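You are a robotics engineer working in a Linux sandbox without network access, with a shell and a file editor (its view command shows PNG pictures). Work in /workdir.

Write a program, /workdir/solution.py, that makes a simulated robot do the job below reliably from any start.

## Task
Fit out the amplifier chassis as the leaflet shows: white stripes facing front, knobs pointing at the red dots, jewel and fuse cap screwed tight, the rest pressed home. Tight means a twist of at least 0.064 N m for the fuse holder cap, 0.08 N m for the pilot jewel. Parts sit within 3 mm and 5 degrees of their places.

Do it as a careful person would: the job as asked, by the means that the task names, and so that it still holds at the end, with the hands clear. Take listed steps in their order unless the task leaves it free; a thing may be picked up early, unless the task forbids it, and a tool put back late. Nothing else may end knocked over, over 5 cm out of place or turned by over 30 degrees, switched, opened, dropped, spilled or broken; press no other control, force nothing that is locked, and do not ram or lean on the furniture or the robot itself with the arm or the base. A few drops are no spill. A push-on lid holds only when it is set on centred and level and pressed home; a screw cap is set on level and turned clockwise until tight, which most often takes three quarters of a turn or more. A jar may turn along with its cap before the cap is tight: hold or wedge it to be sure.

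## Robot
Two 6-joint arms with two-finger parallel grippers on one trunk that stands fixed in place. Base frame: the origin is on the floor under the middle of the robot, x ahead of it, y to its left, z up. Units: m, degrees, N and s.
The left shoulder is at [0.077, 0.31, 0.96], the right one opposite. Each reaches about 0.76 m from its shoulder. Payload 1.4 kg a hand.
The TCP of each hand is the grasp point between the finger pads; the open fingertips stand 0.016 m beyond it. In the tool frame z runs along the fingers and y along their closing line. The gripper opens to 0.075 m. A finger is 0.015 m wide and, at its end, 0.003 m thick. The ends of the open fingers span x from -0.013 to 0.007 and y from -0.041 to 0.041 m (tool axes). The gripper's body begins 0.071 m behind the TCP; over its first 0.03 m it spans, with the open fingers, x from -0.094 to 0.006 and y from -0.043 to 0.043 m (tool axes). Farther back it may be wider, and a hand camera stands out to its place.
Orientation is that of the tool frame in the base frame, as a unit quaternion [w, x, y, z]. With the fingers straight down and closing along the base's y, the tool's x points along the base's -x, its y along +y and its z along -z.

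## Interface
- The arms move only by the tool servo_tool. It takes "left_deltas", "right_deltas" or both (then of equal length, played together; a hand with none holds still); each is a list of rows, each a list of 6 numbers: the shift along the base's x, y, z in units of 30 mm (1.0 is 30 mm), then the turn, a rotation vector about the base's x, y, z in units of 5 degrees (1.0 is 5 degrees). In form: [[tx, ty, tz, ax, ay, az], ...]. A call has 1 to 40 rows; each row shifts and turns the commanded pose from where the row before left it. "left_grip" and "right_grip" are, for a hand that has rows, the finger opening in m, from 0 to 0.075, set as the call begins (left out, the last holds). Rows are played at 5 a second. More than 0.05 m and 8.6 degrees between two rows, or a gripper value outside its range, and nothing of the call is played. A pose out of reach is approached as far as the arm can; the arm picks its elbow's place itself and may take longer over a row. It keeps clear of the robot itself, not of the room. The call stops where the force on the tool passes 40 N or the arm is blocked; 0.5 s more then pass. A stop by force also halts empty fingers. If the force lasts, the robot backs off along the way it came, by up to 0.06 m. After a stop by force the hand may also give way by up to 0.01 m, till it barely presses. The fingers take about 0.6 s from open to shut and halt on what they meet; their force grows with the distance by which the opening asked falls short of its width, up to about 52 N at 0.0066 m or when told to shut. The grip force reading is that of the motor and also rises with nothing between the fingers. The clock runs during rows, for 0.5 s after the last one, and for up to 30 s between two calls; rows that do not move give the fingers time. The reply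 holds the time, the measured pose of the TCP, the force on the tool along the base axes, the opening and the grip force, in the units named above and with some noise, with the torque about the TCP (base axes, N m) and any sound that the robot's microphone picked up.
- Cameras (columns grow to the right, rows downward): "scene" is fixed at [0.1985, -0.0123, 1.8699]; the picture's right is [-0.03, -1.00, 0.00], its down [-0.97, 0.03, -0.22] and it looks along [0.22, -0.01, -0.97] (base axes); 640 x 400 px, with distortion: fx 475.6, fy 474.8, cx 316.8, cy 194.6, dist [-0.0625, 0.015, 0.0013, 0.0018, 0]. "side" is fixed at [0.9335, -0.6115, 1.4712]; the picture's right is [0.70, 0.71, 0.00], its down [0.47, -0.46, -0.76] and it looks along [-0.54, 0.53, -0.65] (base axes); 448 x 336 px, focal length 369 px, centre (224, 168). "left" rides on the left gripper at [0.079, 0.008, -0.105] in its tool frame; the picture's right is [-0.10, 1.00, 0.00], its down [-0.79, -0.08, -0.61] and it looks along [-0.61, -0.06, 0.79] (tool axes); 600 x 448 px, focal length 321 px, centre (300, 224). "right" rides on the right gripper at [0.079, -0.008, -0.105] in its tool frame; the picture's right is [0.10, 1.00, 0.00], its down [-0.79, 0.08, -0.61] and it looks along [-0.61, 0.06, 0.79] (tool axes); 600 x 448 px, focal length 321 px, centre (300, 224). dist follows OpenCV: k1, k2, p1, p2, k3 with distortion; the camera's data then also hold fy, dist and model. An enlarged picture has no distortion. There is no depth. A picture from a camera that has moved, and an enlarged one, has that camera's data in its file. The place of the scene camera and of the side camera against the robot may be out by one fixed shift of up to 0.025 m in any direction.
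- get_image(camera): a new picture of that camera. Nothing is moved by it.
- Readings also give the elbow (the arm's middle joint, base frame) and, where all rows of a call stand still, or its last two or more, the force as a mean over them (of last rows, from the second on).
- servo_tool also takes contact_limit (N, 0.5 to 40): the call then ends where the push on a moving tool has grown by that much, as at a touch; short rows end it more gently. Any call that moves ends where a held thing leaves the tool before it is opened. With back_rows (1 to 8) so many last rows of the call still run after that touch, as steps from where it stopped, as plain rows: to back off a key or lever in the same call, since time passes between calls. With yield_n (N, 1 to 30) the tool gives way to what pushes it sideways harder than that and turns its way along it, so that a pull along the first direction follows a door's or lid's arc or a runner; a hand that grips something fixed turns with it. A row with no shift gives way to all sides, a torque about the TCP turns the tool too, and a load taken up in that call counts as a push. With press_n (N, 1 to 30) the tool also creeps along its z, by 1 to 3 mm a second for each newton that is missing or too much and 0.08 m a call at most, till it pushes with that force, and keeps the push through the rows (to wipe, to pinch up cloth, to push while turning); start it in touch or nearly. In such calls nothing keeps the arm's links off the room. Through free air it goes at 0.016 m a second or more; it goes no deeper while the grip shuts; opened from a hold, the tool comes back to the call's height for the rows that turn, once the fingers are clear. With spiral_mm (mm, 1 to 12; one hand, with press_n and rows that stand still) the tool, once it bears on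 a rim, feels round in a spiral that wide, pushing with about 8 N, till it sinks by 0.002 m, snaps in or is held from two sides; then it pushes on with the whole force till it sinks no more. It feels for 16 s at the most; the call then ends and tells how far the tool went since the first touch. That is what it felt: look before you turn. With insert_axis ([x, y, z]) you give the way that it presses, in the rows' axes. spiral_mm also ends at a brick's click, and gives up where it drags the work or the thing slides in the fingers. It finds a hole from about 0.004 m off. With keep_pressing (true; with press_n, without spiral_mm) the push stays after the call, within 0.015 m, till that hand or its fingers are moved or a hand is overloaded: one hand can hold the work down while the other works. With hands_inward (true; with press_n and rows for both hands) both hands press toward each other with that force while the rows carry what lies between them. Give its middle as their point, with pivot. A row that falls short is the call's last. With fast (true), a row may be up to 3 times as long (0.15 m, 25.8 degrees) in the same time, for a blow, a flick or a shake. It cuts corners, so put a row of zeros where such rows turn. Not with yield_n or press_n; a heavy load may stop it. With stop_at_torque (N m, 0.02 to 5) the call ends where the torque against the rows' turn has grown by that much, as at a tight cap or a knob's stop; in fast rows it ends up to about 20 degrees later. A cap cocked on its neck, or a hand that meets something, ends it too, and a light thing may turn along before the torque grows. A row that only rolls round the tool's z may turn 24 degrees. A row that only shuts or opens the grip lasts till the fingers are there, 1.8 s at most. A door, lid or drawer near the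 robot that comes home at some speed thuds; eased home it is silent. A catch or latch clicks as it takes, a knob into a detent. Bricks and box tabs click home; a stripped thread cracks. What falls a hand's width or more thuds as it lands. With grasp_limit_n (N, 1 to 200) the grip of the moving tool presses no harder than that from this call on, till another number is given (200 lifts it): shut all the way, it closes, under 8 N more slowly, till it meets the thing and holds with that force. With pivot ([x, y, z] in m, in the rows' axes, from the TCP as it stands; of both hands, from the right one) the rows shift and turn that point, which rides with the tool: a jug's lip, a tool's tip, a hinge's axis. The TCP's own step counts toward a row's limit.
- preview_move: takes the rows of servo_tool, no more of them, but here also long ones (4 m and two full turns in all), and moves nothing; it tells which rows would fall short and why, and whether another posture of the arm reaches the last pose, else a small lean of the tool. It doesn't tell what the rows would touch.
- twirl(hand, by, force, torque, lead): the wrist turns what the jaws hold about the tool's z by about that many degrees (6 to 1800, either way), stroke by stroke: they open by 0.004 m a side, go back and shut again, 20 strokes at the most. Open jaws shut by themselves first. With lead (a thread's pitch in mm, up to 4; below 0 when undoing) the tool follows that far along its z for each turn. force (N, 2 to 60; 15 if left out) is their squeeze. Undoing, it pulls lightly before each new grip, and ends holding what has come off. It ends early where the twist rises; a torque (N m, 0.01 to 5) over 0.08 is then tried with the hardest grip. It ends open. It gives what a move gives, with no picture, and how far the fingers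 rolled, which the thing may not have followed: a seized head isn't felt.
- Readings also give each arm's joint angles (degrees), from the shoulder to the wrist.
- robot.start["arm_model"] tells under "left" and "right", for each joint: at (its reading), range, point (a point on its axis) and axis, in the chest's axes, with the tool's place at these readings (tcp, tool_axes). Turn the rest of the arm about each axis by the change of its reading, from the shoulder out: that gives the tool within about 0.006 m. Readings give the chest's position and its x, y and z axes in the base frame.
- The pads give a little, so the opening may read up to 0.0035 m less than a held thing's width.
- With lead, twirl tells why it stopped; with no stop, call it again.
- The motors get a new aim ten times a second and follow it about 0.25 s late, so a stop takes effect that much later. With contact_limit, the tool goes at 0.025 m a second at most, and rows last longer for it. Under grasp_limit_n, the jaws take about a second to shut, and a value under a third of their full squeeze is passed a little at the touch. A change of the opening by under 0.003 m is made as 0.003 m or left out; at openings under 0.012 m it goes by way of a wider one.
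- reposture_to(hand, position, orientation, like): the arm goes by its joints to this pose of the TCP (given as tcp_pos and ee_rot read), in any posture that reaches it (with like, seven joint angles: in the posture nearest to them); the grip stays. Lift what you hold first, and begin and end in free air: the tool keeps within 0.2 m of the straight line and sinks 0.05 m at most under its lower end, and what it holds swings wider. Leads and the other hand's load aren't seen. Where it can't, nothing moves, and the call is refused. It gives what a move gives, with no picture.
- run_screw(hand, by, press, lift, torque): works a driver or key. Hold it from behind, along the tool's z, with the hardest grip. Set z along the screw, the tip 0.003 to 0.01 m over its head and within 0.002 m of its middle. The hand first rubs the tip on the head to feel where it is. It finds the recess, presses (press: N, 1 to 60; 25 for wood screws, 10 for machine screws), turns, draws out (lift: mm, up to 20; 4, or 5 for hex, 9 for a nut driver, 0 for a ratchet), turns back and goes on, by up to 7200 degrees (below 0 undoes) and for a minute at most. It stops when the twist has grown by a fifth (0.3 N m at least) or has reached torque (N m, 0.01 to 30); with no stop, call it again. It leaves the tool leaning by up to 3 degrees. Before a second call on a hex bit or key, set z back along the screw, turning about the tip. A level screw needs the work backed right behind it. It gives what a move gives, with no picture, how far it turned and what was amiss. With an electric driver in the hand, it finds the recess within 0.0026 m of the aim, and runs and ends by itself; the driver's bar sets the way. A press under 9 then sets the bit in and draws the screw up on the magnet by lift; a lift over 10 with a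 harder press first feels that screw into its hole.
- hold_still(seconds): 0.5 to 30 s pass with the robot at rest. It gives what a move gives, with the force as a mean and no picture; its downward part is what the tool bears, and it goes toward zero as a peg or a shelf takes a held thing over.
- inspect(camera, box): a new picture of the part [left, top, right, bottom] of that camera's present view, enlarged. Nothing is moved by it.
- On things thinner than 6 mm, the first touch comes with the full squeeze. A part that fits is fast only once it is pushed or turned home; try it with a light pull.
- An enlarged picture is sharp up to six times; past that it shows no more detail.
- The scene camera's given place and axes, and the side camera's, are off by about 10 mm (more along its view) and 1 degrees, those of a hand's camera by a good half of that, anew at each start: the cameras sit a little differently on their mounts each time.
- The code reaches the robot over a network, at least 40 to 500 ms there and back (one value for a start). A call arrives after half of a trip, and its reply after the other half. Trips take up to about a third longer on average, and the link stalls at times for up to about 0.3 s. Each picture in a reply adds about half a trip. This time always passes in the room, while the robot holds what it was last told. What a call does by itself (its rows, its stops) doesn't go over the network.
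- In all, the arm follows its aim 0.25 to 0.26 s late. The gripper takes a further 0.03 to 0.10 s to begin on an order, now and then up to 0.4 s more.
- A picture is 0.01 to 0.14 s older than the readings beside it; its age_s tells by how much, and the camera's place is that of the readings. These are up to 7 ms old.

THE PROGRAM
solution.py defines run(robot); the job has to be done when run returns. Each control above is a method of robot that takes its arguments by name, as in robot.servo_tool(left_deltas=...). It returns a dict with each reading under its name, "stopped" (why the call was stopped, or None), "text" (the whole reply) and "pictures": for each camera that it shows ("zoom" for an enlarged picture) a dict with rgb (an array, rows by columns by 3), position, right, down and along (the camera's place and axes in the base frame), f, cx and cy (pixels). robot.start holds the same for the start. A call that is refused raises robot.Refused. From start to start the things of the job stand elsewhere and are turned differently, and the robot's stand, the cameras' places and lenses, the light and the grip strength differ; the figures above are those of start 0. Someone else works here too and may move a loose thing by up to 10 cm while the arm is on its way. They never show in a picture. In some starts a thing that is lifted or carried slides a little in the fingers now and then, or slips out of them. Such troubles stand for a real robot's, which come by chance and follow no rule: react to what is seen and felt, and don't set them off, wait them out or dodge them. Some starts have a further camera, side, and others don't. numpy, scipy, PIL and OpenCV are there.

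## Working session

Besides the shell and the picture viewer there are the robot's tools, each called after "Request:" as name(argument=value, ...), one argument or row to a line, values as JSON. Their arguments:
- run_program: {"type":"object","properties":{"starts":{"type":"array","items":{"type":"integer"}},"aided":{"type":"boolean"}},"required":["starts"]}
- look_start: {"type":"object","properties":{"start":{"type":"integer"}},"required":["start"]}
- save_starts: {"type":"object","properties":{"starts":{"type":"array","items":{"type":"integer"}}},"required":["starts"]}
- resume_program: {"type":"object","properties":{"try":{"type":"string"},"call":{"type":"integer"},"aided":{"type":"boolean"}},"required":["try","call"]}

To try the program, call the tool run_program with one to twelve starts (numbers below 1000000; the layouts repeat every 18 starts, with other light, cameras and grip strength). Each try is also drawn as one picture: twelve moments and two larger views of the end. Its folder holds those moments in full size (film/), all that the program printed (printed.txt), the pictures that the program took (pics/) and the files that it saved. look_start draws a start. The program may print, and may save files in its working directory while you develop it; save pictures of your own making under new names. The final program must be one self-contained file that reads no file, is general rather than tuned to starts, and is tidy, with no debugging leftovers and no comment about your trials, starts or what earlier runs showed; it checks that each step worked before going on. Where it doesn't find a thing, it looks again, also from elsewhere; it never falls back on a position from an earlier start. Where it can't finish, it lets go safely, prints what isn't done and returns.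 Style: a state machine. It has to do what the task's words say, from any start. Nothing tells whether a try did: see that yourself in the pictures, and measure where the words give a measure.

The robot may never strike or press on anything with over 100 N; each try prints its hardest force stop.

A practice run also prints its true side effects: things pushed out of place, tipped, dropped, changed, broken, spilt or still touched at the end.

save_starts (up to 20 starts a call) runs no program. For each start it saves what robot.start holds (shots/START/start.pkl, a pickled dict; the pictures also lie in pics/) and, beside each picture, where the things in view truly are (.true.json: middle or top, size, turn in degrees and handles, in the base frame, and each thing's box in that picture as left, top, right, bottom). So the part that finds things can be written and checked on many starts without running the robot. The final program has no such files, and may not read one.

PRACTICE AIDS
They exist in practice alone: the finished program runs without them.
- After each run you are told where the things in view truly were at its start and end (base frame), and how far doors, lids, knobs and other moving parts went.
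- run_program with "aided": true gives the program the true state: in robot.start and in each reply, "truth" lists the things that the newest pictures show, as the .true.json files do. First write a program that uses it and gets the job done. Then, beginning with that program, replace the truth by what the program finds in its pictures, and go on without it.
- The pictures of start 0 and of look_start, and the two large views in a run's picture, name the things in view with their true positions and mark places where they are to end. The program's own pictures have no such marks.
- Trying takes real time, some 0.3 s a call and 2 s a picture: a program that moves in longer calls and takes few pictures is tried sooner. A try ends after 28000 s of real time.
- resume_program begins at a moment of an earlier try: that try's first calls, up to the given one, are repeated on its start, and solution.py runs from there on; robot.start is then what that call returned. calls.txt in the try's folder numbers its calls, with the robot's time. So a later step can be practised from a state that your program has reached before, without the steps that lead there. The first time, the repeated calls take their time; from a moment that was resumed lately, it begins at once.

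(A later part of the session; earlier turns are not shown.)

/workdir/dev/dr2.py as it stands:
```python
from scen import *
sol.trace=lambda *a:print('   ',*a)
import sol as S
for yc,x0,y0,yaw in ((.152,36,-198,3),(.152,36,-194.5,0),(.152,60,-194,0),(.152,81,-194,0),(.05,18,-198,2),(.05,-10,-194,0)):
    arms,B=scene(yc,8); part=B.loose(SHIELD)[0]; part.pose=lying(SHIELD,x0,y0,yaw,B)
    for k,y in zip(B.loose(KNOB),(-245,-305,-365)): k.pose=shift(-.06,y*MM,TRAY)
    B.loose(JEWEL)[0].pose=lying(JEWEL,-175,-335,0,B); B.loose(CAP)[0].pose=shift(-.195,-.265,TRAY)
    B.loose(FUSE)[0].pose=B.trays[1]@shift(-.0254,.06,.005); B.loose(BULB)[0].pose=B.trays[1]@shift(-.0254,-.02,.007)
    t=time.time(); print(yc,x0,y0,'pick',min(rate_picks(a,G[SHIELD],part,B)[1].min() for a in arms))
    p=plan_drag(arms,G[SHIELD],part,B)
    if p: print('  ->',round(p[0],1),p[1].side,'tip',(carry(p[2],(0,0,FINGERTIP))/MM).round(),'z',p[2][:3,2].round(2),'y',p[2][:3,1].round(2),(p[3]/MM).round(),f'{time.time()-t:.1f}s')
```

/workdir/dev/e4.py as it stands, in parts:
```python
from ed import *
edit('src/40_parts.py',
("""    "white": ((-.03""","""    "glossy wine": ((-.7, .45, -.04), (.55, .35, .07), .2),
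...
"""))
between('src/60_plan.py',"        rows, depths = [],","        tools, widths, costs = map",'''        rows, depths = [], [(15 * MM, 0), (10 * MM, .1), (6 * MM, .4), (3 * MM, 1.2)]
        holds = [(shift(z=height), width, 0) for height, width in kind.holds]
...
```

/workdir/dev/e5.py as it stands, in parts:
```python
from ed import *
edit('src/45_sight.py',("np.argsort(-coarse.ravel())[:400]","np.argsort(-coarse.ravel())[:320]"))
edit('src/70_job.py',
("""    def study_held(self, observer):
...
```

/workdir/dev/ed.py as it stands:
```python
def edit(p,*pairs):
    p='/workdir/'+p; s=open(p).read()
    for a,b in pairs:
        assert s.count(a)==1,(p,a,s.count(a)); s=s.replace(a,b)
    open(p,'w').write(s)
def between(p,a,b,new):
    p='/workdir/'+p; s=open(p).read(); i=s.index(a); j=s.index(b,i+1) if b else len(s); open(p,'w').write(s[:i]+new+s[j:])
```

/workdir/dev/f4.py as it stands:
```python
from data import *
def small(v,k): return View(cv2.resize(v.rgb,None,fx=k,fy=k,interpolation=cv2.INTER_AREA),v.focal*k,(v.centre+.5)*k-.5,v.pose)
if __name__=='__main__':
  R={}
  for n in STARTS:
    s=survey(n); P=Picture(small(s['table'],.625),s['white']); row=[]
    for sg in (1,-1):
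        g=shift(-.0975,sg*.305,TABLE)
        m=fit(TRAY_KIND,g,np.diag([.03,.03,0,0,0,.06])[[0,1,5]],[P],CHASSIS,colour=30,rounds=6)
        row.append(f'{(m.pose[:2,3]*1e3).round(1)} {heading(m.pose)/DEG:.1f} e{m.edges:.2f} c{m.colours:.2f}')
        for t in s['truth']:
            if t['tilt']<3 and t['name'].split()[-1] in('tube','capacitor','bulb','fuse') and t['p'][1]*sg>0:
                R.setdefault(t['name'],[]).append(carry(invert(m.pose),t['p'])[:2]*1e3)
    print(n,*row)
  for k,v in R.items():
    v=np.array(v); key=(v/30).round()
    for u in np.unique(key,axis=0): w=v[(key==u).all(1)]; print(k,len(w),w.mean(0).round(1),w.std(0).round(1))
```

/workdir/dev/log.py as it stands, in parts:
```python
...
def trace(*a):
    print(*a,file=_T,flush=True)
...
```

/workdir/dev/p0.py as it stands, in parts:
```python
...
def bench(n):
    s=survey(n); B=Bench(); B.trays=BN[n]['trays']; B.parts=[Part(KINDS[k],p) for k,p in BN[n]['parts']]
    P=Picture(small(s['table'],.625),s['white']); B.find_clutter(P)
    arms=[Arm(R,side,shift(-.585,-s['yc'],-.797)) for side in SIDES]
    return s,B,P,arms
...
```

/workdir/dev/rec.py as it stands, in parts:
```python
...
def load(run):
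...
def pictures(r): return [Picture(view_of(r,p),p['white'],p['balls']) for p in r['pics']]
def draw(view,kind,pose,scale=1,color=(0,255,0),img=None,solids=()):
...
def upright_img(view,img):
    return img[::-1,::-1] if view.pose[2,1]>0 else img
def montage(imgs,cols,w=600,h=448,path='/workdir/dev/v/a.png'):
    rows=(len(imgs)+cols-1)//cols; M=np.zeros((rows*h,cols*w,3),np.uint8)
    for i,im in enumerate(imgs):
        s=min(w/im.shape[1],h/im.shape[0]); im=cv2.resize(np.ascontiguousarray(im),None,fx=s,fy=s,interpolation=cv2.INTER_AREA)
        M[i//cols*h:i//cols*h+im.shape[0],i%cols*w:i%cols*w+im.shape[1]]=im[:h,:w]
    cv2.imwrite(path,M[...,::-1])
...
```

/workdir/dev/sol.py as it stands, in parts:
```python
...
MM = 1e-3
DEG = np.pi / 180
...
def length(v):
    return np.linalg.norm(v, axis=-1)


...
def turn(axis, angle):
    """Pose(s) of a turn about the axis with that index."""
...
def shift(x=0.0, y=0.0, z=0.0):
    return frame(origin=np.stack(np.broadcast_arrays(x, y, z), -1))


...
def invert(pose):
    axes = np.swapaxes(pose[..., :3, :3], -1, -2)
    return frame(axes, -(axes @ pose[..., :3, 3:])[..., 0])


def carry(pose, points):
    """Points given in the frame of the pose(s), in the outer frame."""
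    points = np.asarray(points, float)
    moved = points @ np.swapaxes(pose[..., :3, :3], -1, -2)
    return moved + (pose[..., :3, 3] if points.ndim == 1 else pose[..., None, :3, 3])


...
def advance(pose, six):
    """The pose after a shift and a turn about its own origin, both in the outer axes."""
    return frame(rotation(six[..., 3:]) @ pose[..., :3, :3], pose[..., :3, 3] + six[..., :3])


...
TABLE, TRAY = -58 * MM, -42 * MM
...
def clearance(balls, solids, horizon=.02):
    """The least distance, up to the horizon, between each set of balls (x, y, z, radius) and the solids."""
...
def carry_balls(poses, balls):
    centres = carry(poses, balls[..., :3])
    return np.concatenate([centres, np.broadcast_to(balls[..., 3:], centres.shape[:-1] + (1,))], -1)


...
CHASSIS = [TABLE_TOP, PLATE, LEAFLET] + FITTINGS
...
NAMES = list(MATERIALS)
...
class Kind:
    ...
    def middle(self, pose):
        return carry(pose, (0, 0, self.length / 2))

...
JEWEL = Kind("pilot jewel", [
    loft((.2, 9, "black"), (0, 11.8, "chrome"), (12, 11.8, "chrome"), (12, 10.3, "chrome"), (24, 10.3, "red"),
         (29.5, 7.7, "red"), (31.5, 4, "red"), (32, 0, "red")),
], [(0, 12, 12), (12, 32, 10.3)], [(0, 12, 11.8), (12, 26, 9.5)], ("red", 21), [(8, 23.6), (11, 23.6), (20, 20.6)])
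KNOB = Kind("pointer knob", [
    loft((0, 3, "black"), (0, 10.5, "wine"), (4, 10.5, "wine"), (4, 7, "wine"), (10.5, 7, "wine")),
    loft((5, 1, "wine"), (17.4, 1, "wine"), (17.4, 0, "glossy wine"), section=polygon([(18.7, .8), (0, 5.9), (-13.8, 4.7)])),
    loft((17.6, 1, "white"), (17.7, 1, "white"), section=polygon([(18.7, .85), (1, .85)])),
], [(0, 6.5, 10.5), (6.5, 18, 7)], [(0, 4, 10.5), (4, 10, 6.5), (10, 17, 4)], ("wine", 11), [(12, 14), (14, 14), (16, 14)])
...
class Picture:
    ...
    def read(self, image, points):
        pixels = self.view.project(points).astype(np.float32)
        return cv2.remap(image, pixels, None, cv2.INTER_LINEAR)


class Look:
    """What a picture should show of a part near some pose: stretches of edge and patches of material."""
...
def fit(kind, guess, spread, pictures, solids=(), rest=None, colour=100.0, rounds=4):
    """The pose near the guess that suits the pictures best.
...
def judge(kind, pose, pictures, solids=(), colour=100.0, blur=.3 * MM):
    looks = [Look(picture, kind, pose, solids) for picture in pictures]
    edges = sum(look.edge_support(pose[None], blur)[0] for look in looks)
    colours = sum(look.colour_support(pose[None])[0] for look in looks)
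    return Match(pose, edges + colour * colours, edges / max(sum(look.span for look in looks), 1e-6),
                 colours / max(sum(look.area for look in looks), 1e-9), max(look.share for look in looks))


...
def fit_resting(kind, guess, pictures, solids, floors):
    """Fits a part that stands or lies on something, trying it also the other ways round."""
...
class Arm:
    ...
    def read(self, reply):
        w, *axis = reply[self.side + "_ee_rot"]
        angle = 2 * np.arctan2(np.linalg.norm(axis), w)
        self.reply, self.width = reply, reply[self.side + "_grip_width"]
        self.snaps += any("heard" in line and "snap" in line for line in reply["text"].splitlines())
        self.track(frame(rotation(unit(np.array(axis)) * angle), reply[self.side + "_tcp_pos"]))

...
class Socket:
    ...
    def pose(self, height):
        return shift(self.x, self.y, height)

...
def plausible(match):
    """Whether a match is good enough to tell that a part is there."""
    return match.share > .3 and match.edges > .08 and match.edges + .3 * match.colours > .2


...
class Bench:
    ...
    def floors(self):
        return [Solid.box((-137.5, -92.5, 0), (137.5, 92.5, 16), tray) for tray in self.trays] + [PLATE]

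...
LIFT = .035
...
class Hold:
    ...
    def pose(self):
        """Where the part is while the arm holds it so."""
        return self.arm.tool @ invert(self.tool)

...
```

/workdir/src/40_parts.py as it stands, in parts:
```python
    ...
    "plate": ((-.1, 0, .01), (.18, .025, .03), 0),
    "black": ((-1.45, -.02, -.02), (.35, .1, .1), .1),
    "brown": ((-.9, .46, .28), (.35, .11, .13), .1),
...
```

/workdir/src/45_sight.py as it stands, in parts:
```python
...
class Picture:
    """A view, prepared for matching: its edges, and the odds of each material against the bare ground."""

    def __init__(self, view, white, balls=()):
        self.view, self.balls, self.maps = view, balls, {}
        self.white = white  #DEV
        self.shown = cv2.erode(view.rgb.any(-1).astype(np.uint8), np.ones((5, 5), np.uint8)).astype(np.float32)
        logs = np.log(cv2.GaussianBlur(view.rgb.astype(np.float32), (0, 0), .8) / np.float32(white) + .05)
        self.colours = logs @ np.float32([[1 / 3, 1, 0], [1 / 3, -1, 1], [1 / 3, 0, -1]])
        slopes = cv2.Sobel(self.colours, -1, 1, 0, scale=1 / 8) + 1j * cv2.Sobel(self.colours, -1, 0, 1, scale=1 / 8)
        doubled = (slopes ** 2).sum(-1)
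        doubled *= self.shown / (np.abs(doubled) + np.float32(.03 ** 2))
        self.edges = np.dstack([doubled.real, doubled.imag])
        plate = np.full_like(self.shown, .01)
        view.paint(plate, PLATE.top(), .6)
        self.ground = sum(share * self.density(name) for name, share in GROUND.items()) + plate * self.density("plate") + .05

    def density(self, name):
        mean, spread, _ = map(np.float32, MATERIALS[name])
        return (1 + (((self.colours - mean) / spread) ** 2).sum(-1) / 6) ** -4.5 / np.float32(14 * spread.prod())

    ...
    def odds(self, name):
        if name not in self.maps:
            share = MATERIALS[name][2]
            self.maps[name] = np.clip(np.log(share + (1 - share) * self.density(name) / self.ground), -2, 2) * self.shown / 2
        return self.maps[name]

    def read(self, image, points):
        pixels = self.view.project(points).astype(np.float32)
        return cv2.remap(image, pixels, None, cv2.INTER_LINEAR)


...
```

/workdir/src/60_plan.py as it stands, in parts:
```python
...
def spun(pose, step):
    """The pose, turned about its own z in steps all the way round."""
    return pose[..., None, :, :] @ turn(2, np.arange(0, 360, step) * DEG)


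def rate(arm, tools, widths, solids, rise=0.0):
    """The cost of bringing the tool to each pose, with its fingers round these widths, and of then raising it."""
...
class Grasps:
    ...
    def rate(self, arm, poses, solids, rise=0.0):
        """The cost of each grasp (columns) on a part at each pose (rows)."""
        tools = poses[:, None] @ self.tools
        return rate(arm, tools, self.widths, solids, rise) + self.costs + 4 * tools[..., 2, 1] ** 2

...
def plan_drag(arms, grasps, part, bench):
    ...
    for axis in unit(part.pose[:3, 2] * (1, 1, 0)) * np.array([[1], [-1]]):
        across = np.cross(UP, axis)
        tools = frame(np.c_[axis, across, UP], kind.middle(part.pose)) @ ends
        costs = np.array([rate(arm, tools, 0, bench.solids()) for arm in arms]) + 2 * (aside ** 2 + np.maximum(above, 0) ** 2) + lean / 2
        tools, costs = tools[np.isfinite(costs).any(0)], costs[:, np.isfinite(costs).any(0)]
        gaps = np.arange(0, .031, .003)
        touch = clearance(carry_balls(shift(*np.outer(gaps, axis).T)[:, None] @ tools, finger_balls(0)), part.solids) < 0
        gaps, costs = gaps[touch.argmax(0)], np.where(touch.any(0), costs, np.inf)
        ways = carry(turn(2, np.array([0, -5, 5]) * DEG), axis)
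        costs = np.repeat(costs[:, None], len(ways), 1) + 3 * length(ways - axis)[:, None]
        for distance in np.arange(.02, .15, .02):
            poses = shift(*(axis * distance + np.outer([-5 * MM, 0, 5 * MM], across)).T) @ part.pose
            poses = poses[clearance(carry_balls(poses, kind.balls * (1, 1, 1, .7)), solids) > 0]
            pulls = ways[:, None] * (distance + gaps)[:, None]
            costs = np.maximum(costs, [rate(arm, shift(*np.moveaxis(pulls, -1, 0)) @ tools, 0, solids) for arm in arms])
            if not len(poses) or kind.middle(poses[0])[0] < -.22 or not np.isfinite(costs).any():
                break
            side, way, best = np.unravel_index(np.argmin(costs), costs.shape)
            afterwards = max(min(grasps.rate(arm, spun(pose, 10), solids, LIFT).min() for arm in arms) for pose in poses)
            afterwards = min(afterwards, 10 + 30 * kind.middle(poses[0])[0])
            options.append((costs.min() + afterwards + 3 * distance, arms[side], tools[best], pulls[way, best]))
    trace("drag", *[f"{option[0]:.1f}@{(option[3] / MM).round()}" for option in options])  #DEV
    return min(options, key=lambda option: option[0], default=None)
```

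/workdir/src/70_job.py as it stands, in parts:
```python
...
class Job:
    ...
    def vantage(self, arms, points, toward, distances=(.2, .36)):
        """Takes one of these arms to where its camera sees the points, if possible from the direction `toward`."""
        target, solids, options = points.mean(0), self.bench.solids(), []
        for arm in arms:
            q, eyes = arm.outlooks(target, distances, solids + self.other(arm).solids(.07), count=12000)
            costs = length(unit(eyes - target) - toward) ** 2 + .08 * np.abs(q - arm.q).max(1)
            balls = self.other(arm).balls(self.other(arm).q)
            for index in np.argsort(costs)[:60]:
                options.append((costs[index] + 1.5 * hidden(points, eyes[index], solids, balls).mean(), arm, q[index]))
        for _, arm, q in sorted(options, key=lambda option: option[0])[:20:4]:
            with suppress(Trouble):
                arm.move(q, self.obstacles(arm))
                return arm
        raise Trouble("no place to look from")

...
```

```bash
cd /workdir/dev; export OMP_NUM_THREADS=1 OPENBLAS_NUM_THREADS=1; cat > kn.py <<'E'
from rec import *
import time
R=load('038_start128'); B=Bench(); imgs=[]
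for a,b in zip(R,R[1:]):
    if a['name']=='refit' and b['name']=='seen' and a['K'] is KNOB and len(a['pics'])==2 and b['n'] in (1243,1255,1267,1362,1414,1426,1518,1530,1544,1665,1677,1737):
        P=pictures(a); t=time.time(); sol_=CHASSIS+B.floors[:2]
        m=fit_resting(KNOB,a['guess'] if 'guess' in a else a['match']['pose'],P,sol_,B.floors)
        s=fit(KNOB, m.pose, np.diag([1.5 * MM] * 3 + [1.5 * DEG] * 3), P[1:], sol_, rounds=3)
        s0=judge(KNOB,m.pose,P[:1],sol_)
        print(b['n'],(KNOB.middle(m.pose)/MM).round(),'down',(-m.pose[2,:3]).round(2),f'match e{m.edges:.2f} c{m.colours:.2f} first e{s0.edges:.2f} c{s0.colours:.2f} seen e{s.edges:.2f} c{s.colours:.2f} {plausible(s)} {time.time()-t:.1f}s')
        if b['n'] in (1243,1362,1414,1426,1544,1665):
            for p,q in zip(P,(m.pose,s.pose)): imgs.append(np.ascontiguousarray(upright_img(p.view,draw(p.view,KNOB,q,2))))
montage(imgs,4,400,300)
E
python3 kn.py
```

```text
1243 [ -78. -312.  -28.] down [-1.    0.01 -0.02] match e0.45 c0.83 first e0.47 c0.76 seen e0.45 c0.93 True 2.8s
1255 [117. 398. -49.] down [-0.02 -0.92  0.4 ] match e0.14 c0.21 first e0.22 c0.43 seen e0.06 c0.04 False 2.7s
1267 [ 74. 398. -48.] down [ 0.09 -0.53  0.84] match e0.17 c0.17 first e0.09 c0.10 seen e0.24 c0.25 True 2.8s
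1362 [-173. -151.  -50.] down [ 0.25 -0.92  0.31] match e0.37 c0.29 first e0.39 c0.74 seen e0.35 c-0.13 True 2.8s
1414 [ 77. 398. -49.] down [-0.08 -0.97  0.25] match e0.21 c0.34 first e0.32 c0.44 seen e0.13 c0.29 True 2.8s
1426 [-173. -151.  -50.] down [ 0.25 -0.92  0.3 ] match e0.36 c0.26 first e0.37 c0.75 seen e0.35 c-0.19 True 2.8s
1518 [ 76. 398. -49.] down [-0.11 -0.96  0.25] match e0.16 c0.34 first e0.25 c0.43 seen e0.09 c0.31 False 2.8s
1530 [-173. -151.  -50.] down [ 0.25 -0.91  0.32] match e0.36 c0.28 first e0.39 c0.74 seen e0.35 c-0.19 True 2.9s
1544 [-173. -151.  -50.] down [ 0.24 -0.91  0.33] match e0.40 c0.30 first e0.49 c0.68 seen e0.34 c0.05 True 2.8s
1665 [-173. -151.  -50.] down [ 0.25 -0.91  0.32] match e0.37 c0.28 first e0.40 c0.73 seen e0.36 c-0.18 True 2.9s
1677 [ 56. 400. -50.] down [ 0.01 -0.94  0.33] match e0.12 c0.25 first e0.15 c0.43 seen e0.11 c0.19 False 3.0s
1737 [ 55. 399. -49.] down [-0.05 -0.96  0.26] match e0.12 c0.27 first e0.19 c0.50 seen e0.08 c0.19 False 2.9s
```

```bash
cd /workdir/dev; export OMP_NUM_THREADS=1 OPENBLAS_NUM_THREADS=1; cat > kn2.py <<'E'
from rec import *
B=Bench(); sol_=CHASSIS+B.floors[:2]
for d in sorted(glob.glob('/workdir/runs/038_start*'))+sorted(glob.glob('/workdir/runs/035_start*'))[:6]:
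    run=os.path.basename(d); R=load(run); out=[]
    for b in R:
        if b['name']=='seen' and b['K'] is KNOB:
            p=pictures(b)[0]; pose=b['match']['pose']; L=Look(p,KNOB,pose)
            f=L.faces[L.faces[:,6]==NAMES.index('wine')]
            if len(f)<10: continue
            c=p.read(p.colours,carry(pose,f[None,:,:3])[0][None])[0]
            m=np.median(c,0); plug=KNOB.middle(pose)[1]>.35
            out.append(f"{'*' if plug else ''}{m[0]:.1f}/{m[1]:.2f}/e{b['match']['edges']:.2f}")
    print(run,' '.join(out[:26]))
E
python3 kn2.py | cut -c1-420
```

```text
038_start124 -1.2/0.76/e0.20 -1.3/0.80/e0.21 -1.4/0.74/e0.21 -1.9/0.43/e0.51 -1.8/0.51/e0.50 -1.5/0.56/e0.48
038_start125 -1.3/0.81/e0.21 -1.1/0.75/e0.21 -1.2/0.75/e0.20 -1.6/0.54/e0.48 -1.5/0.54/e0.47 -1.6/0.50/e0.45
038_start126 -1.0/0.69/e0.23 -1.1/0.76/e0.22 -1.3/0.80/e0.22 -1.8/0.42/e0.51 -1.7/0.42/e0.47 -1.5/0.66/e0.49
038_start127 -1.4/0.75/e0.20 -1.5/0.76/e0.21 -1.5/0.75/e0.20 -1.8/0.37/e0.47 -1.5/0.60/e0.46 -1.7/0.59/e0.47
038_start128 -0.9/0.65/e0.31 -1.0/0.82/e0.25 -0.9/0.31/e0.17 -1.6/0.52/e0.46 -1.3/0.47/e0.44 -1.3/0.71/e0.09 -1.7/0.38/e0.14 -1.3/0.48/e0.29 -0.9/0.22/e0.12 *-0.6/0.94/e0.24 *-0.8/0.53/e0.07 *-0.6/0.95/e0.23 *-0.6/0.89/e0.12 -1.1/0.26/e0.09 -1.4/0.75/e0.22 -1.5/0.82/e0.29 -1.9/0.41/e0.17 -1.1/0.35/e0.10 -0.4/-0.16/e0.00 -0.8/0.59/e0.13 -1.4/0.78/e0.14 -1.5/0.65/e0.11 -0.8/0.61/e0.30 -1.3/0.77/e0.19 -1.1/0.82/e0.35 -1
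038_start129 
038_start130 -1.0/0.75/e0.26 -1.0/0.82/e0.24 -0.9/0.67/e0.29 -1.7/0.49/e0.48 -1.7/0.47/e0.47 -1.3/0.59/e0.47
038_start131 -1.3/0.81/e0.22 -1.1/0.73/e0.26 -1.5/0.81/e0.24 -2.0/0.41/e0.49 -1.9/0.43/e0.48 -1.9/0.53/e0.40
038_start132 -1.0/0.80/e0.22 -1.0/0.70/e0.25 -1.2/0.68/e0.22 -1.9/0.36/e0.50 -1.9/0.43/e0.51 -1.6/0.68/e0.48
038_start133 -1.2/0.72/e0.22 -1.4/0.76/e0.22 -1.3/0.69/e0.25 -2.0/0.36/e0.50 -1.9/0.35/e0.49 -1.7/0.78/e0.41
038_start134 -1.0/0.70/e0.25 -1.2/0.75/e0.24 -0.9/0.54/e0.28 -1.9/0.40/e0.47 -1.8/0.38/e0.44 -1.4/0.57/e0.46
038_start135 -0.8/0.55/e0.26 -1.0/0.66/e0.24 -1.0/0.77/e0.22 -1.7/0.45/e0.49 -1.5/0.61/e0.47 -1.2/0.52/e0.45
035_start112 -1.2/0.73/e0.21 -1.4/0.77/e0.22 -1.3/0.73/e0.21 -1.9/0.42/e0.49 -1.8/0.38/e0.46 -1.5/0.61/e0.47
035_start113 -1.1/0.62/e0.21 -1.7/0.67/e0.22 -1.3/0.71/e0.21 -1.8/0.31/e0.48 -1.9/0.38/e0.48 -1.8/0.49/e0.40
035_start114 -1.1/0.75/e0.21 -1.1/0.77/e0.21 -1.4/0.76/e0.23 -1.9/0.38/e0.50 -1.9/0.40/e0.50 -1.6/0.70/e0.47
035_start115 -1.1/0.79/e0.23 -1.2/0.86/e0.21 -1.2/0.82/e0.23 -2.1/0.44/e0.50 -1.8/0.40/e0.47 -1.8/0.85/e0.41
035_start116 -1.3/0.81/e0.19 -1.4/0.82/e0.18 -1.4/0.85/e0.20 -2.0/0.45/e0.51 -1.8/0.41/e0.49 -1.6/0.65/e0.49
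035_start117 
```

View /workdir/dev/v/a.png

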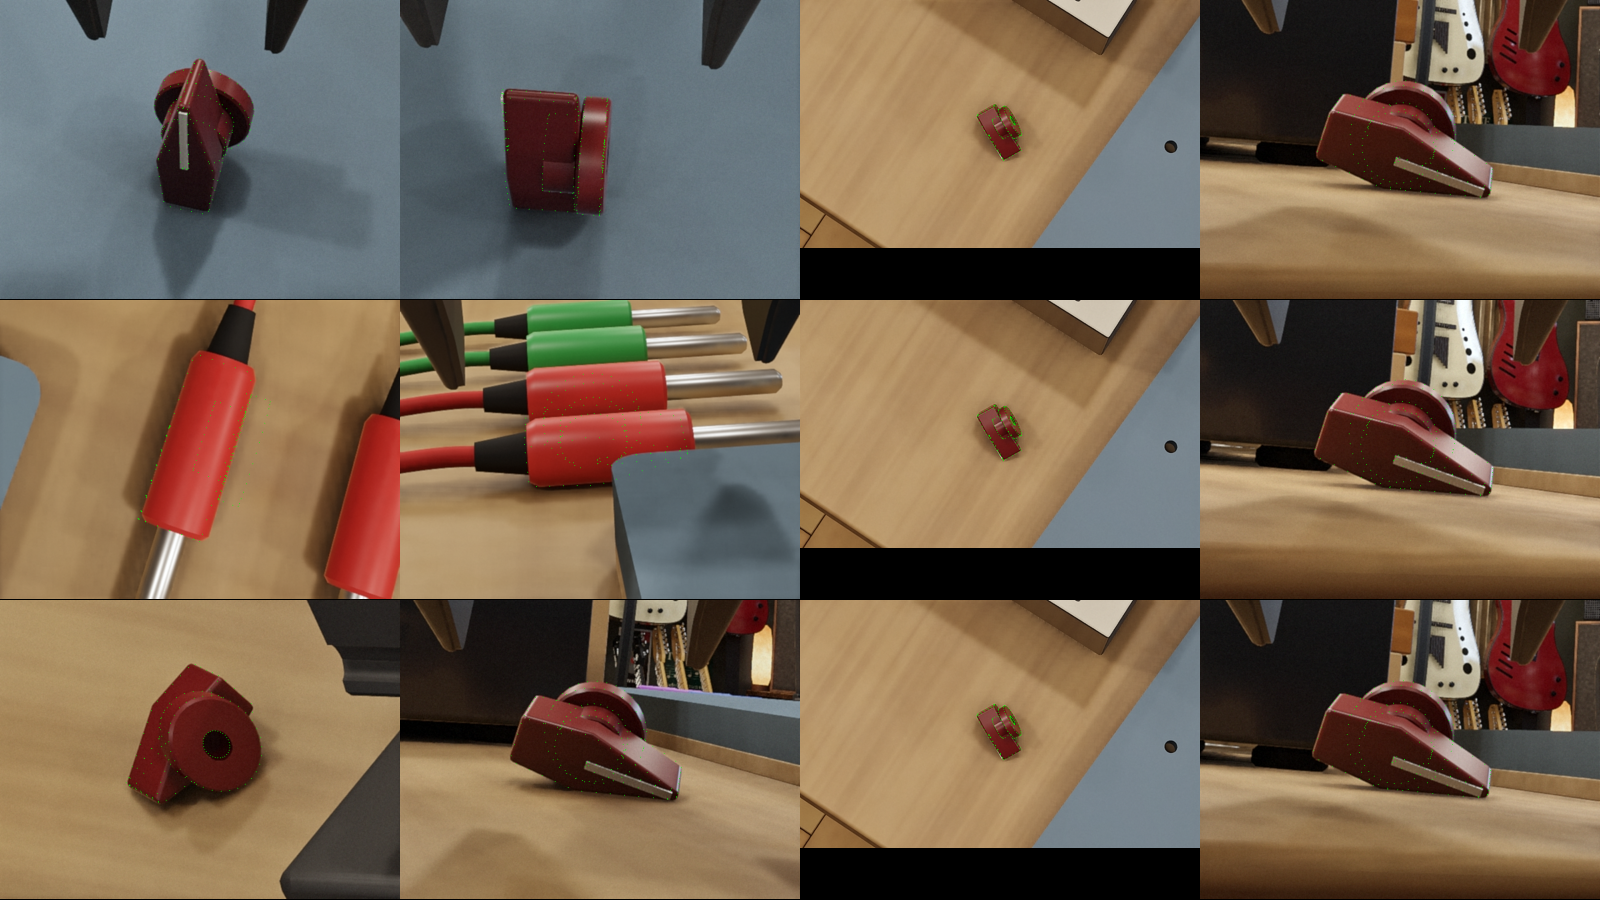

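```bash
cd /workdir/dev; export OMP_NUM_THREADS=1 OPENBLAS_NUM_THREADS=1; cat > kn3.py <<'E'
from rec import *
for d in sorted(glob.glob('/workdir/runs/038_start*')):
    run=os.path.basename(d); R=load(run)
    r=next(r for r in R if r['name']=='search'); p=pictures(r)[0]
    pts=np.stack(np.meshgrid(np.arange(.045,.15,.001),np.arange(-.6,.6,.001),TABLE+.007),-1).reshape(-1,3)
    pts=pts[np.abs(pts[:,1])>.25]
    red=cv2.erode(np.uint8(p.colours[...,1]>.55),np.ones((5,5),np.uint8)).astype(np.float32)
    pts=pts[:30000]; ok=p.read(red,pts[None])[0]>.9; c=p.read(p.colours,pts[None])[0][ok]
    out=f'{run} plug n{len(c)} '+(f'{np.median(c,0).round(2)} {c.std(0).round(2)}' if len(c) else '')
    for b in R:
        if b['name']=='seen' and b['K'] is JEWEL:
            q=pictures(b)[0]; pose=b['match']['pose']; L=Look(q,JEWEL,pose); f=L.faces[L.faces[:,6]==NAMES.index('red')]
            c=q.read(q.colours,carry(pose,f[:,:3])[None])[0]; out+=f' | jewel {np.median(c,0).round(2)}'
    print(out[:200])
E
python3 kn3.py
```

```text
038_start124 plug n0  | jewel [-0.97  1.3  -0.08] | jewel [-1.47  0.9  -0.06]
038_start125 plug n0  | jewel [-0.8   1.09 -0.07] | jewel [-1.18  1.19 -0.05]
038_start126 plug n0  | jewel [-0.85  1.22 -0.06] | jewel [-1.16  0.97 -0.03]
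038_start127 plug n0  | jewel [-0.96  1.23 -0.09] | jewel [-1.61  0.86 -0.04] | jewel [-0.99  1.31 -0.03] | jewel [-1.33  1.01  0.09]
038_start128 plug n0  | jewel [-0.84  1.31 -0.1 ] | jewel [-0.92  1.3  -0.08]
038_start129 plug n0 
038_start130 plug n0  | jewel [-0.85  1.26 -0.06] | jewel [-1.17  0.9  -0.05]
038_start131 plug n0  | jewel [-0.95  1.38 -0.09] | jewel [-1.37  1.02 -0.04]
038_start132 plug n0  | jewel [-0.86  1.27 -0.09] | jewel [-1.23  1.08 -0.06]
038_start133 plug n0  | jewel [-1.01  1.34 -0.09] | jewel [-1.43  1.07 -0.06]
038_start134 plug n0  | jewel [-0.89  1.28 -0.1 ] | jewel [-1.23  0.98 -0.07]
038_start135 plug n0  | jewel [-0.77  1.13 -0.05] | jewel [-0.96  1.18 -0.05]
```

```bash
cd /workdir/dev; export OMP_NUM_THREADS=1 OPENBLAS_NUM_THREADS=1; sed -i 's/pts=pts\[:30000\]/pts=pts[::3]/' kn3.py; python3 kn3.py | cut -c1-80
```

```text
038_start124 plug n213 [-0.7   1.03  0.05] [0.18 0.14 0.05] | jewel [-0.97  1.3 
038_start125 plug n174 [-0.53  0.82  0.05] [0.18 0.15 0.05] | jewel [-0.8   1.09
038_start126 plug n227 [-0.69  0.97  0.09] [0.2  0.13 0.07] | jewel [-0.85  1.22
038_start127 plug n258 [-0.71  0.99  0.07] [0.2  0.13 0.06] | jewel [-0.96  1.23
038_start128 plug n221 [-0.56  0.88  0.04] [0.21 0.17 0.06] | jewel [-0.84  1.31
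038_start129 plug n217 [-0.77  1.1   0.05] [0.16 0.12 0.04]
038_start130 plug n170 [-0.64  0.93  0.09] [0.18 0.15 0.04] | jewel [-0.85  1.26
038_start131 plug n232 [-0.79  1.1   0.06] [0.18 0.13 0.06] | jewel [-0.95  1.38
038_start132 plug n208 [-0.69  0.98  0.06] [0.16 0.12 0.05] | jewel [-0.86  1.27
038_start133 plug n227 [-0.75  1.04  0.07] [0.2  0.14 0.06] | jewel [-1.01  1.34
038_start134 plug n207 [-0.68  0.98  0.06] [0.17 0.13 0.05] | jewel [-0.89  1.28
038_start135 plug n171 [-0.49  0.78  0.05] [0.11 0.09 0.03] | jewel [-0.77  1.13
```

```bash
cd /workdir/dev; export OMP_NUM_THREADS=1 OPENBLAS_NUM_THREADS=1; python3 - <<'E'
from ed import *
edit('src/40_parts.py',('''    "black": (''','''    "red plug": ((-.67, .97, .06), (.22, .17, .06), 0),
    "black": ('''))
edit('src/45_sight.py',
('''plate * self.density("plate") + .05
''','''plate * self.density("plate") + .05
        self.others = self.ground + .1 * self.density("red plug")
'''),
('self.density(name) / self.ground)','self.density(name) / self.others)'),
('each material against the bare ground."""','each material against what else is on the bench."""'))
E
cd ..; python3 dev/build.py log.py >/dev/null; cd dev; python3 kn.py; (timeout 500 python3 as1.py '035' 2>&1 | tail -15 | cut -c1-220)
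```

```text
1243 [ -78. -312.  -28.] down [-1.    0.01 -0.02] match e0.45 c0.83 first e0.47 c0.77 seen e0.45 c0.93 True 3.1s
1255 [117. 399. -49.] down [ 0.   -0.92  0.39] match e0.13 c-0.30 first e0.22 c-0.42 seen e0.08 c-0.25 False 2.9s
1267 [ 74. 398. -48.] down [ 0.08 -0.53  0.84] match e0.17 c-0.33 first e0.09 c-0.51 seen e0.28 c-0.12 True 3.0s
1362 [-173. -151.  -50.] down [ 0.25 -0.92  0.31] match e0.37 c0.28 first e0.39 c0.73 seen e0.35 c-0.14 True 3.1s
1414 [ 76. 398. -49.] down [-0.09 -0.96  0.26] match e0.19 c-0.16 first e0.30 c-0.25 seen e0.12 c-0.11 False 3.1s
1426 [-173. -151.  -50.] down [ 0.25 -0.92  0.3 ] match e0.36 c0.25 first e0.37 c0.74 seen e0.35 c-0.17 True 3.0s
1518 [ 76. 398. -49.] down [-0.06 -0.97  0.22] match e0.16 c-0.16 first e0.23 c-0.24 seen e0.10 c-0.08 False 3.0s
1530 [-173. -151.  -50.] down [ 0.25 -0.91  0.32] match e0.36 c0.28 first e0.39 c0.73 seen e0.34 c-0.19 True 3.0s
1544 [-173. -151.  -50.] down [ 0.24 -0.91  0.33] match e0.40 c0.28 first e0.49 c0.64 seen e0.34 c0.03 True 3.1s
1665 [-173. -151.  -50.] down [ 0.25 -0.91  0.32] match e0.37 c0.28 first e0.40 c0.72 seen e0.36 c-0.17 True 3.3s
1677 [ 55. 400. -50.] down [ 0.01 -0.95  0.33] match e0.11 c-0.33 first e0.15 c-0.39 seen e0.11 c-0.13 False 3.2s
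1737 [ 55. 399. -49.] down [-0.04 -0.96  0.27] match e0.12 c-0.33 first e0.19 c-0.37 seen e0.02 c-0.28 False 3.1s
"""

The above exception was the direct cause of the following exception:

Traceback (most recent call last):
  File "/workdir/dev/as1.py", line 21, in <module>
    O=[x for o in Pool(2).map(one,runs,1) for x in o]
                  ~~~~~~~~~~~^^^^^^^^^^^^
cv2.error: OpenCV(4.12.0) /io/opencv/modules/imgproc/src/imgwarp.cpp:1713: error: (-215:Assertion failed) dst.cols < SHRT_MAX && dst.rows < SHRT_MAX && src.cols < SHRT_MAX && src.rows < SHRT_MAX in function 'remap'
```

```bash
cd /workdir/dev; export OMP_NUM_THREADS=1 OPENBLAS_NUM_THREADS=1; (timeout 500 python3 as1.py '035' 2>&1 | grep -E 'File|line' | head -20 | cut -c1-220); cat as1.py
```

```text
  File "/workdir/dev/as1.py", line 10, in one
  File "/workdir/dev/sol.py", line 1645, in update
  File "/workdir/dev/sol.py", line 1601, in search
  File "/workdir/dev/sol.py", line 1600, in <genexpr>
  File "/workdir/dev/sol.py", line 1024, in candidates
  File "/workdir/dev/sol.py", line 993, in rough_scores
  File "/workdir/dev/sol.py", line 834, in read
  File "/workdir/dev/as1.py", line 21, in <module>
"first-survey regression on recorded maps"
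from rec import *
import time
from multiprocessing import Pool
cv2.setNumThreads(1)
def one(run):
    try: R=load(run); r=[r for r in R if r['name']=='search'][0]; P=pictures(r)[0]
    except Exception as e: return []
    if not r['truths']: return []
    B=Bench(); B.find_trays(P); t0=time.process_time(); B.update(P); log=[]
    T=r['truths']
    for p in B.parts:
        k=p.kind; ts=[t for t in T if t['name']==k.name]
        if p.pose is None: log.append(f'{run} MISSING {k.name}'); continue
        if not ts: continue
        t=min(ts,key=lambda t:length(t['p']-k.middle(p.pose))); d=(k.middle(p.pose)-t['p'])*1e3; dt=np.degrees(np.arccos(p.pose[2,2]))-t['tilt']
        if (length(d)>6 or abs(dt)>12) and not (k is KNOB and length(d)>30 and len(ts)<3): log.append(f'{run} {k.name} at {(k.middle(p.pose)*1e3).round()} d={d.round()} dtilt={dt:.0f} (true {t["tilt"]})')
    return log+[time.process_time()-t0]
if __name__=='__main__':
    runs=[os.path.basename(p) for p in sorted(glob.glob('/workdir/runs/'+sys.argv[1]+'_*'))]
    O=[x for o in Pool(2).map(one,runs,1) for x in o]
    for x in O:
        if isinstance(x,str): print(x)
    ts=[x for x in O if not isinstance(x,str)]; print(len(ts),'maps, cpu',np.mean(ts))
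```

```bash
cd /workdir/dev; export OMP_NUM_THREADS=1 OPENBLAS_NUM_THREADS=1; python3 - <<'E'
from ed import *
edit('src/45_sight.py',
('''        return cv2.remap(image, pixels, None, cv2.INTER_LINEAR)
''','''        return np.concatenate([cv2.remap(image, rows, None, cv2.INTER_LINEAR) for rows in np.array_split(pixels, 1 + len(pixels) // 30000)])
'''))
E
cd ..; python3 dev/build.py log.py >/dev/null; cd dev; (timeout 570 python3 as1.py '03[58]' 2>&1 | tail -15 | cut -c1-220)
```

```text
035_start113 tube shield at [  78. -253.  -43.] d=[11. -2. -7.] dtilt=14 (true 73)
24 maps, cpu 33.83162124133334
```

```bash
cd /workdir/dev; export OMP_NUM_THREADS=1 OPENBLAS_NUM_THREADS=1; sed -i 's/if r: mem\[part\]=shift(\*r\[2\]\*.92)/if r: mem[part]=shift(*r[3]*.92)/' mock.py; grep -n 'mem\[part\]=' mock.py; (timeout 570 python3 mock.py 21 28 20 24 31 35 2>&1 | tail -24 | cut -c1-260)
```

```text
59:        if r: mem[part]=shift(*r[3]*.92)@part.pose
21 done 8 t=1819 calls 935 cpu 75 calibrate:73 survey:127 choose:7 pick:160 put_down:56 seat:352 inspect:27 fasten:157 tick_off:0 drag:112 look_around:743
28 done 17 t=1990 calls 1057 cpu 48 calibrate:73 survey:170 choose:5 pick:324 put_down:98 seat:729 inspect:58 fasten:279 tick_off:0 drag:19 screw:225
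20 done 17 t=1837 calls 985 cpu 36 calibrate:75 survey:137 choose:4 pick:257 seat:728 inspect:52 fasten:294 tick_off:0 put_down:47 screw:233
   == seat preamp tube #286 t=460 !! Trouble no place to look from #287 
24 done 17 t=1874 calls 989 cpu 35 calibrate:78 survey:150 choose:4 pick:299 put_down:76 seat:733 inspect:45 fasten:254 tick_off:0 recover:1 screw:223
31 done 17 t=1814 calls 951 cpu 35 calibrate:73 survey:137 choose:5 pick:264 put_down:50 seat:733 inspect:48 fasten:268 tick_off:0 screw:226
35 done 17 t=1864 calls 1004 cpu 36 calibrate:75 survey:144 choose:3 pick:274 put_down:63 seat:727 inspect:50 fasten:286 tick_off:0 screw:233
```

```bash
cd /workdir/dev; export OMP_NUM_THREADS=1 OPENBLAS_NUM_THREADS=1; (timeout 570 python3 mock.py 21 -v 2>&1 | grep -E '^(drag|plan tube shield|== drag|!!)' | head -24 | cut -c1-360); (timeout 570 python3 mock.py 24 -v 2>&1 | grep -B6 -A12 -E 'no place' | head -30 | cut -c1-200)
```

```text
plan tube shield [  51. -365.  -30.] right slant 130 tool [-5.  0. 36.] roll -0.00 start 0.19 total 3.75 via [-210. -100.  -45.] [0.5 0.9 0. ]
plan tube shield [-210. -100.  -45.] left slant 56 tool [-5.  0. 29.] roll 0.00 start 0.37 total 1.12 direct
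plan tube shield [  21. -283.  -28.] right slant 130 tool [-5.  0. 48.] roll 0.00 start 0.39 total 3.95 via [-210. -100.  -45.] [0.5 0.9 0. ]
plan tube shield [-210. -100.  -45.] left slant 56 tool [-5.  0. 29.] roll 0.00 start 0.37 total 1.12 direct
== drag tube shield #531 t=921
== drag tube shield #533 t=926
drag 12.1@[29.  3.  0.] 4.1@[49.  5.  0.] 13.5@[75.  8.  0.] 11.3@[-26.  -3.   0.] 10.8@[-46.  -5.   0.] 3.3@[-66.  -7.   0.] 3.8@[-86.  -9.   0.]
== drag tube shield #543 t=944
== drag tube shield #545 t=949
drag 10.4@[26.  3.  0.] 11.1@[49.  5.  0.] 11.7@[69.  7.  0.] 12.5@[89.  9.  0.] 4.4@[108.  11.   0.] 14.0@[134.  14.   0.] 3.2@[-26.  -3.   0.]
== drag tube shield #555 t=966
== drag tube shield #557 t=971
drag 2.6@[41.  4.  0.] 10.5@[52.  5.  0.] 11.2@[69.  7.  0.] 11.9@[92.  9.  0.] 12.7@[108.  11.   0.] 4.3@[134.  14.   0.] 14.2@[160.  16.   0.]
== drag tube shield #567 t=987
== drag tube shield #569 t=992
drag 10.7@[29.  3.  0.] 11.5@[49.  5.  0.] 12.2@[75.  8.  0.] 4.8@[89.  9.  0.] 6.4@[105.  11.   0.] 2.5@[-29.  -3.   0.]
== drag tube shield #579 t=1009
== drag tube shield #581 t=1014
drag 10.1@[32.  3.  0.] 10.8@[46.  5.  0.] 11.5@[78.  8.  0.] 12.2@[89.  9.  0.] 13.0@[108.  11.   0.] 5.2@[128.  13.   0.]
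== drag tube shield #591 t=1033
== drag tube shield #593 t=1039
drag 14.6@[-23.  -2.   0.] 14.1@[-43.  -4.   0.] 13.5@[-63.  -6.   0.] 13.0@[-83.  -8.   0.] 12.4@[-102.  -10.    0.] 5.7@[-121.  -23.    0.]
== drag tube shield #603 t=1062
== drag tube shield #605 t=1067
    approach 36 off [-0.4  0.6  0.1 -0.  -0.   0.1]
    approach 23 off [-0.  -0.   0.1 -0.   0.   0. ]
    approach 11 off [-0. -0. -0. -0.  0.  0.]
    approach 0 off [-0. -0.  0. -0.  0.  0.]
  grip 19.6 of 20.6 off [-0. -0.  0. -0.  0.  0.]
== seat preamp tube #286 t=460
!! Trouble no place to look from #287 
== recover preamp tube #287 t=465
== put_down preamp tube #288 t=466
    approach 20 off [ 0.6  0.6 -0.   0.  -0.   0.1]
    approach 11 off [-0. -0.  0.  0. -0.  0.]
    approach 4 off [-0.1 -0.   0.  -0.   0.  -0. ]
    approach 0 off [-0.1 -0.  -0.  -0.   0.  -0. ]
    approach -2 off [-0.1 -0.  -0.  -0.   0.  -0. ]
== survey preamp tube #296 t=479
== choose preamp tube #298 t=484
plan preamp tube [-175. -150.  -48.] right slant 56 tool [-8.  0. 44.] roll -0.00 start 0.67 total 1.71 direct
== pick preamp tube #299 t=484
    approach 36 off [-0.5  0.5 -0.1  0.   0.   0.1]
```

```bash
cd /workdir/dev; export OMP_NUM_THREADS=1 OPENBLAS_NUM_THREADS=1; python3 - <<'E'
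from ed import *
between('src/60_plan.py','''        ways = carry(turn(2, np.array([0, -5, 5])''','''    trace("drag"''',
'''        guidance = np.array([np.r_[.02 * axis + across * side * MM, 0, 0, yaw * DEG] for side in (0, -3, 3) for yaw in (0, -4, 4)])
        middle, balls = shift(z=kind.length / 2), kind.balls * (1, 1, 1, .8)
        pose = part.pose
        for _ in range(7):
            poses = advance(pose @ middle, guidance) @ invert(middle)
            room = clearance(carry_balls(poses, balls), solids, 0)
            pose = poses[np.argmax(room)]
            way = kind.middle(pose) - kind.middle(part.pose)
            pulls = way + np.outer(gaps, axis)
            costs = np.maximum(costs, [rate(arm, shift(*pulls.T) @ tools, 0, solids) for arm in arms])
            if room.max() < -2 * MM or kind.middle(pose)[0] < -.22 or not np.isfinite(costs).any():
                break
            side, best = np.unravel_index(np.argmin(costs), costs.shape)
            afterwards = max(min(grasps.rate(arm, spun(likely, 10), solids, LIFT).min() for arm in arms)
                             for likely in poses[room == room.max()])
            afterwards = min(afterwards, 10 + 30 * kind.middle(pose)[0])
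            options.append((costs.min() + afterwards + 3 * length(way), arms[side], tools[best], pulls[best]))
''')
edit('src/70_job.py',('''        for _, arm, q in sorted(options''','''        trace("  vantage", len(options))  #DEV
        for _, arm, q in sorted(options'''))
E
cd ..; python3 dev/build.py log.py >/dev/null; cd dev; sed -i 's/for yc,x0,y0,yaw in (/for yc,x0,y0,yaw in ((.152,36,-198,6),(.152,36,-198,-6),/' dr2.py; timeout 300 python3 dr2.py | cut -c1-300;  (timeout 270 python3 mock.py 24 -v 2>&1 | grep -B12 -A1 -E 'no place' | grep -v approach | head -30 | cut -c1-200)
```

```text
0.152 36 -198 pick inf
    drag 12.2@[29.  3.  0.] 13.0@[52.  5.  0.] 13.6@[66.  4.  0.] 11.3@[-26.   0.   0.] 10.8@[-46.  -2.   0.] 3.7@[-66.  -1.   0.] 3.5@[-86.  -0.   0.] 3.3@[-107.    1.    0.] 3.7@[-127.   -1.    0.] 3.4@[-147.   -0.    0.]
  -> 3.3 right tip [  88. -193.  -39.] z [ 0.58  0.5  -0.64] y [0.2  0.68 0.71] [-107.    1.    0.] 1.4s
0.152 36 -198 pick 3.3336508742029447
    drag 4.4@[29. -3.  0.] 4.4@[58. -6.  0.] 4.8@[69. -7.  0.] 11.2@[-32.   3.   0.] 10.7@[-52.   5.   0.] 3.6@[-72.   5.   0.] 3.5@[-89.   3.   0.] 3.3@[-109.    5.    0.] 2.8@[-129.    5.    0.] 3.1@[-149.    7.    0.]
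  -> 2.8 right tip [  88. -205.  -43.] z [ 0.54  0.43 -0.73] y [0.16 0.79 0.58] [-129.    5.    0.] 1.6s
0.152 36 -198 pick inf
    drag 12.1@[29.  2.  0.] 12.8@[49.  3.  0.] 13.5@[75.  4.  0.] 11.3@[-26.  -1.   0.] 10.8@[-46.   1.   0.] 4.1@[-66.  -0.   0.] 3.6@[-86.  -2.   0.] 3.7@[-106.    0.    0.] 3.7@[-126.   -1.    0.] 3.3@[-146.   -2.    0.]
  -> 3.3 right tip [  88. -196.  -39.] z [ 0.6   0.47 -0.64] y [0.23 0.67 0.71] [-146.   -2.    0.] 1.7s
0.152 36 -194.5 pick inf
    drag 12.0@[41.  0.  0.] 12.7@[49.  0.  0.] 13.4@[69.  0.  0.] 11.3@[-26.   0.   0.] 10.8@[-46.   0.   0.] 4.1@[-66.   0.   0.] 3.7@[-92.   0.   0.] 3.6@[-112.    0.    0.] 3.5@[-129.    0.    0.] 3.6@[-149.    0.    0.]
  -> 3.5 right tip [  91. -198.  -42.] z [ 0.57  0.25 -0.78] y [0.45 0.7  0.56] [-129.    0.    0.] 1.9s
0.152 60 -194 pick inf
    drag 12.8@[29.  0.  0.] 12.1@[-26.   0.   0.] 11.6@[-46.   0.   0.] 11.0@[-66.   0.   0.] 10.8@[-86.   0.   0.] 3.9@[-106.    0.    0.] 4.0@[-126.    0.    0.] 3.6@[-146.    0.    0.]
  -> 3.6 right tip [ 112. -194.  -39.] z [ 0.62  0.44 -0.64] y [0.27 0.66 0.71] [-146.    0.    0.] 1.2s
0.152 81 -194 pick inf
    drag 14.9@[-23.   0.   0.] 14.3@[-43.   0.   0.] 13.8@[-63.   0.   0.] 13.2@[-83.   0.   0.] 12.7@[-103.    0.    0.] 5.7@[-123.    0.    0.] 5.7@[-143.    0.    0.]
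  -> 5.7 right tip [ 126. -200.  -37.] z [ 0.67  0.31 -0.68] y [0.43 0.58 0.69] [-123.    0.    0.] 0.9s
0.05 18 -198 pick inf
    drag 11.4@[35.  1.  0.] 12.2@[55.  2.  0.] 12.9@[78.  3.  0.] 13.6@[89.  6.  0.] 10.5@[-29.  -1.   0.] 3.1@[-49.   1.   0.] 2.8@[-69.   1.   0.] 2.0@[-89.  -0.   0.] 2.3@[-109.   -1.    0.] 2.7@[-129.   -2.    0.] 2.7@[-149.    1.    0.]
  -> 2.0 right tip [  73. -196.  -45.] z [ 0.43  0.33 -0.84] y [0.48 0.7  0.52] [-89.  -0.   0.] 1.8s
0.05 -10 -194 pick 2.012823192465992
    drag 10.5@[35.  0.  0.] 11.2@[55.  0.  0.] 11.9@[75.  0.  0.] 12.6@[89.  0.  0.] 13.3@[109.   0.   0.] 2.6@[-29.   0.   0.] 2.1@[-49.   0.   0.] 2.2@[-69.   0.   0.] 2.2@[-89.   0.   0.] 2.4@[-109.    0.    0.] 2.4@[-129.    0.    0.] 1.9@[-149.    0.    0.]
  -> 1.9 right tip [  45. -194.  -45.] z [ 0.44  0.31 -0.84] y [0.51 0.69 0.52] [-149.    0.    0.] 2.2s
== tick_off power tube #273 t=442
== survey preamp tube #273 t=442
== choose preamp tube #275 t=447
plan preamp tube [-102.  416.  -48.] left slant 42 tool [-7.  0. 45.] roll 0.00 start 0.94 total 1.93 direct
== pick preamp tube #278 t=448
  grip 19.6 of 20.6 off [-0. -0.  0. -0.  0.  0.]
== seat preamp tube #286 t=460
  vantage 0
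!! Trouble no place to look from #287 
== recover preamp tube #287 t=465
```

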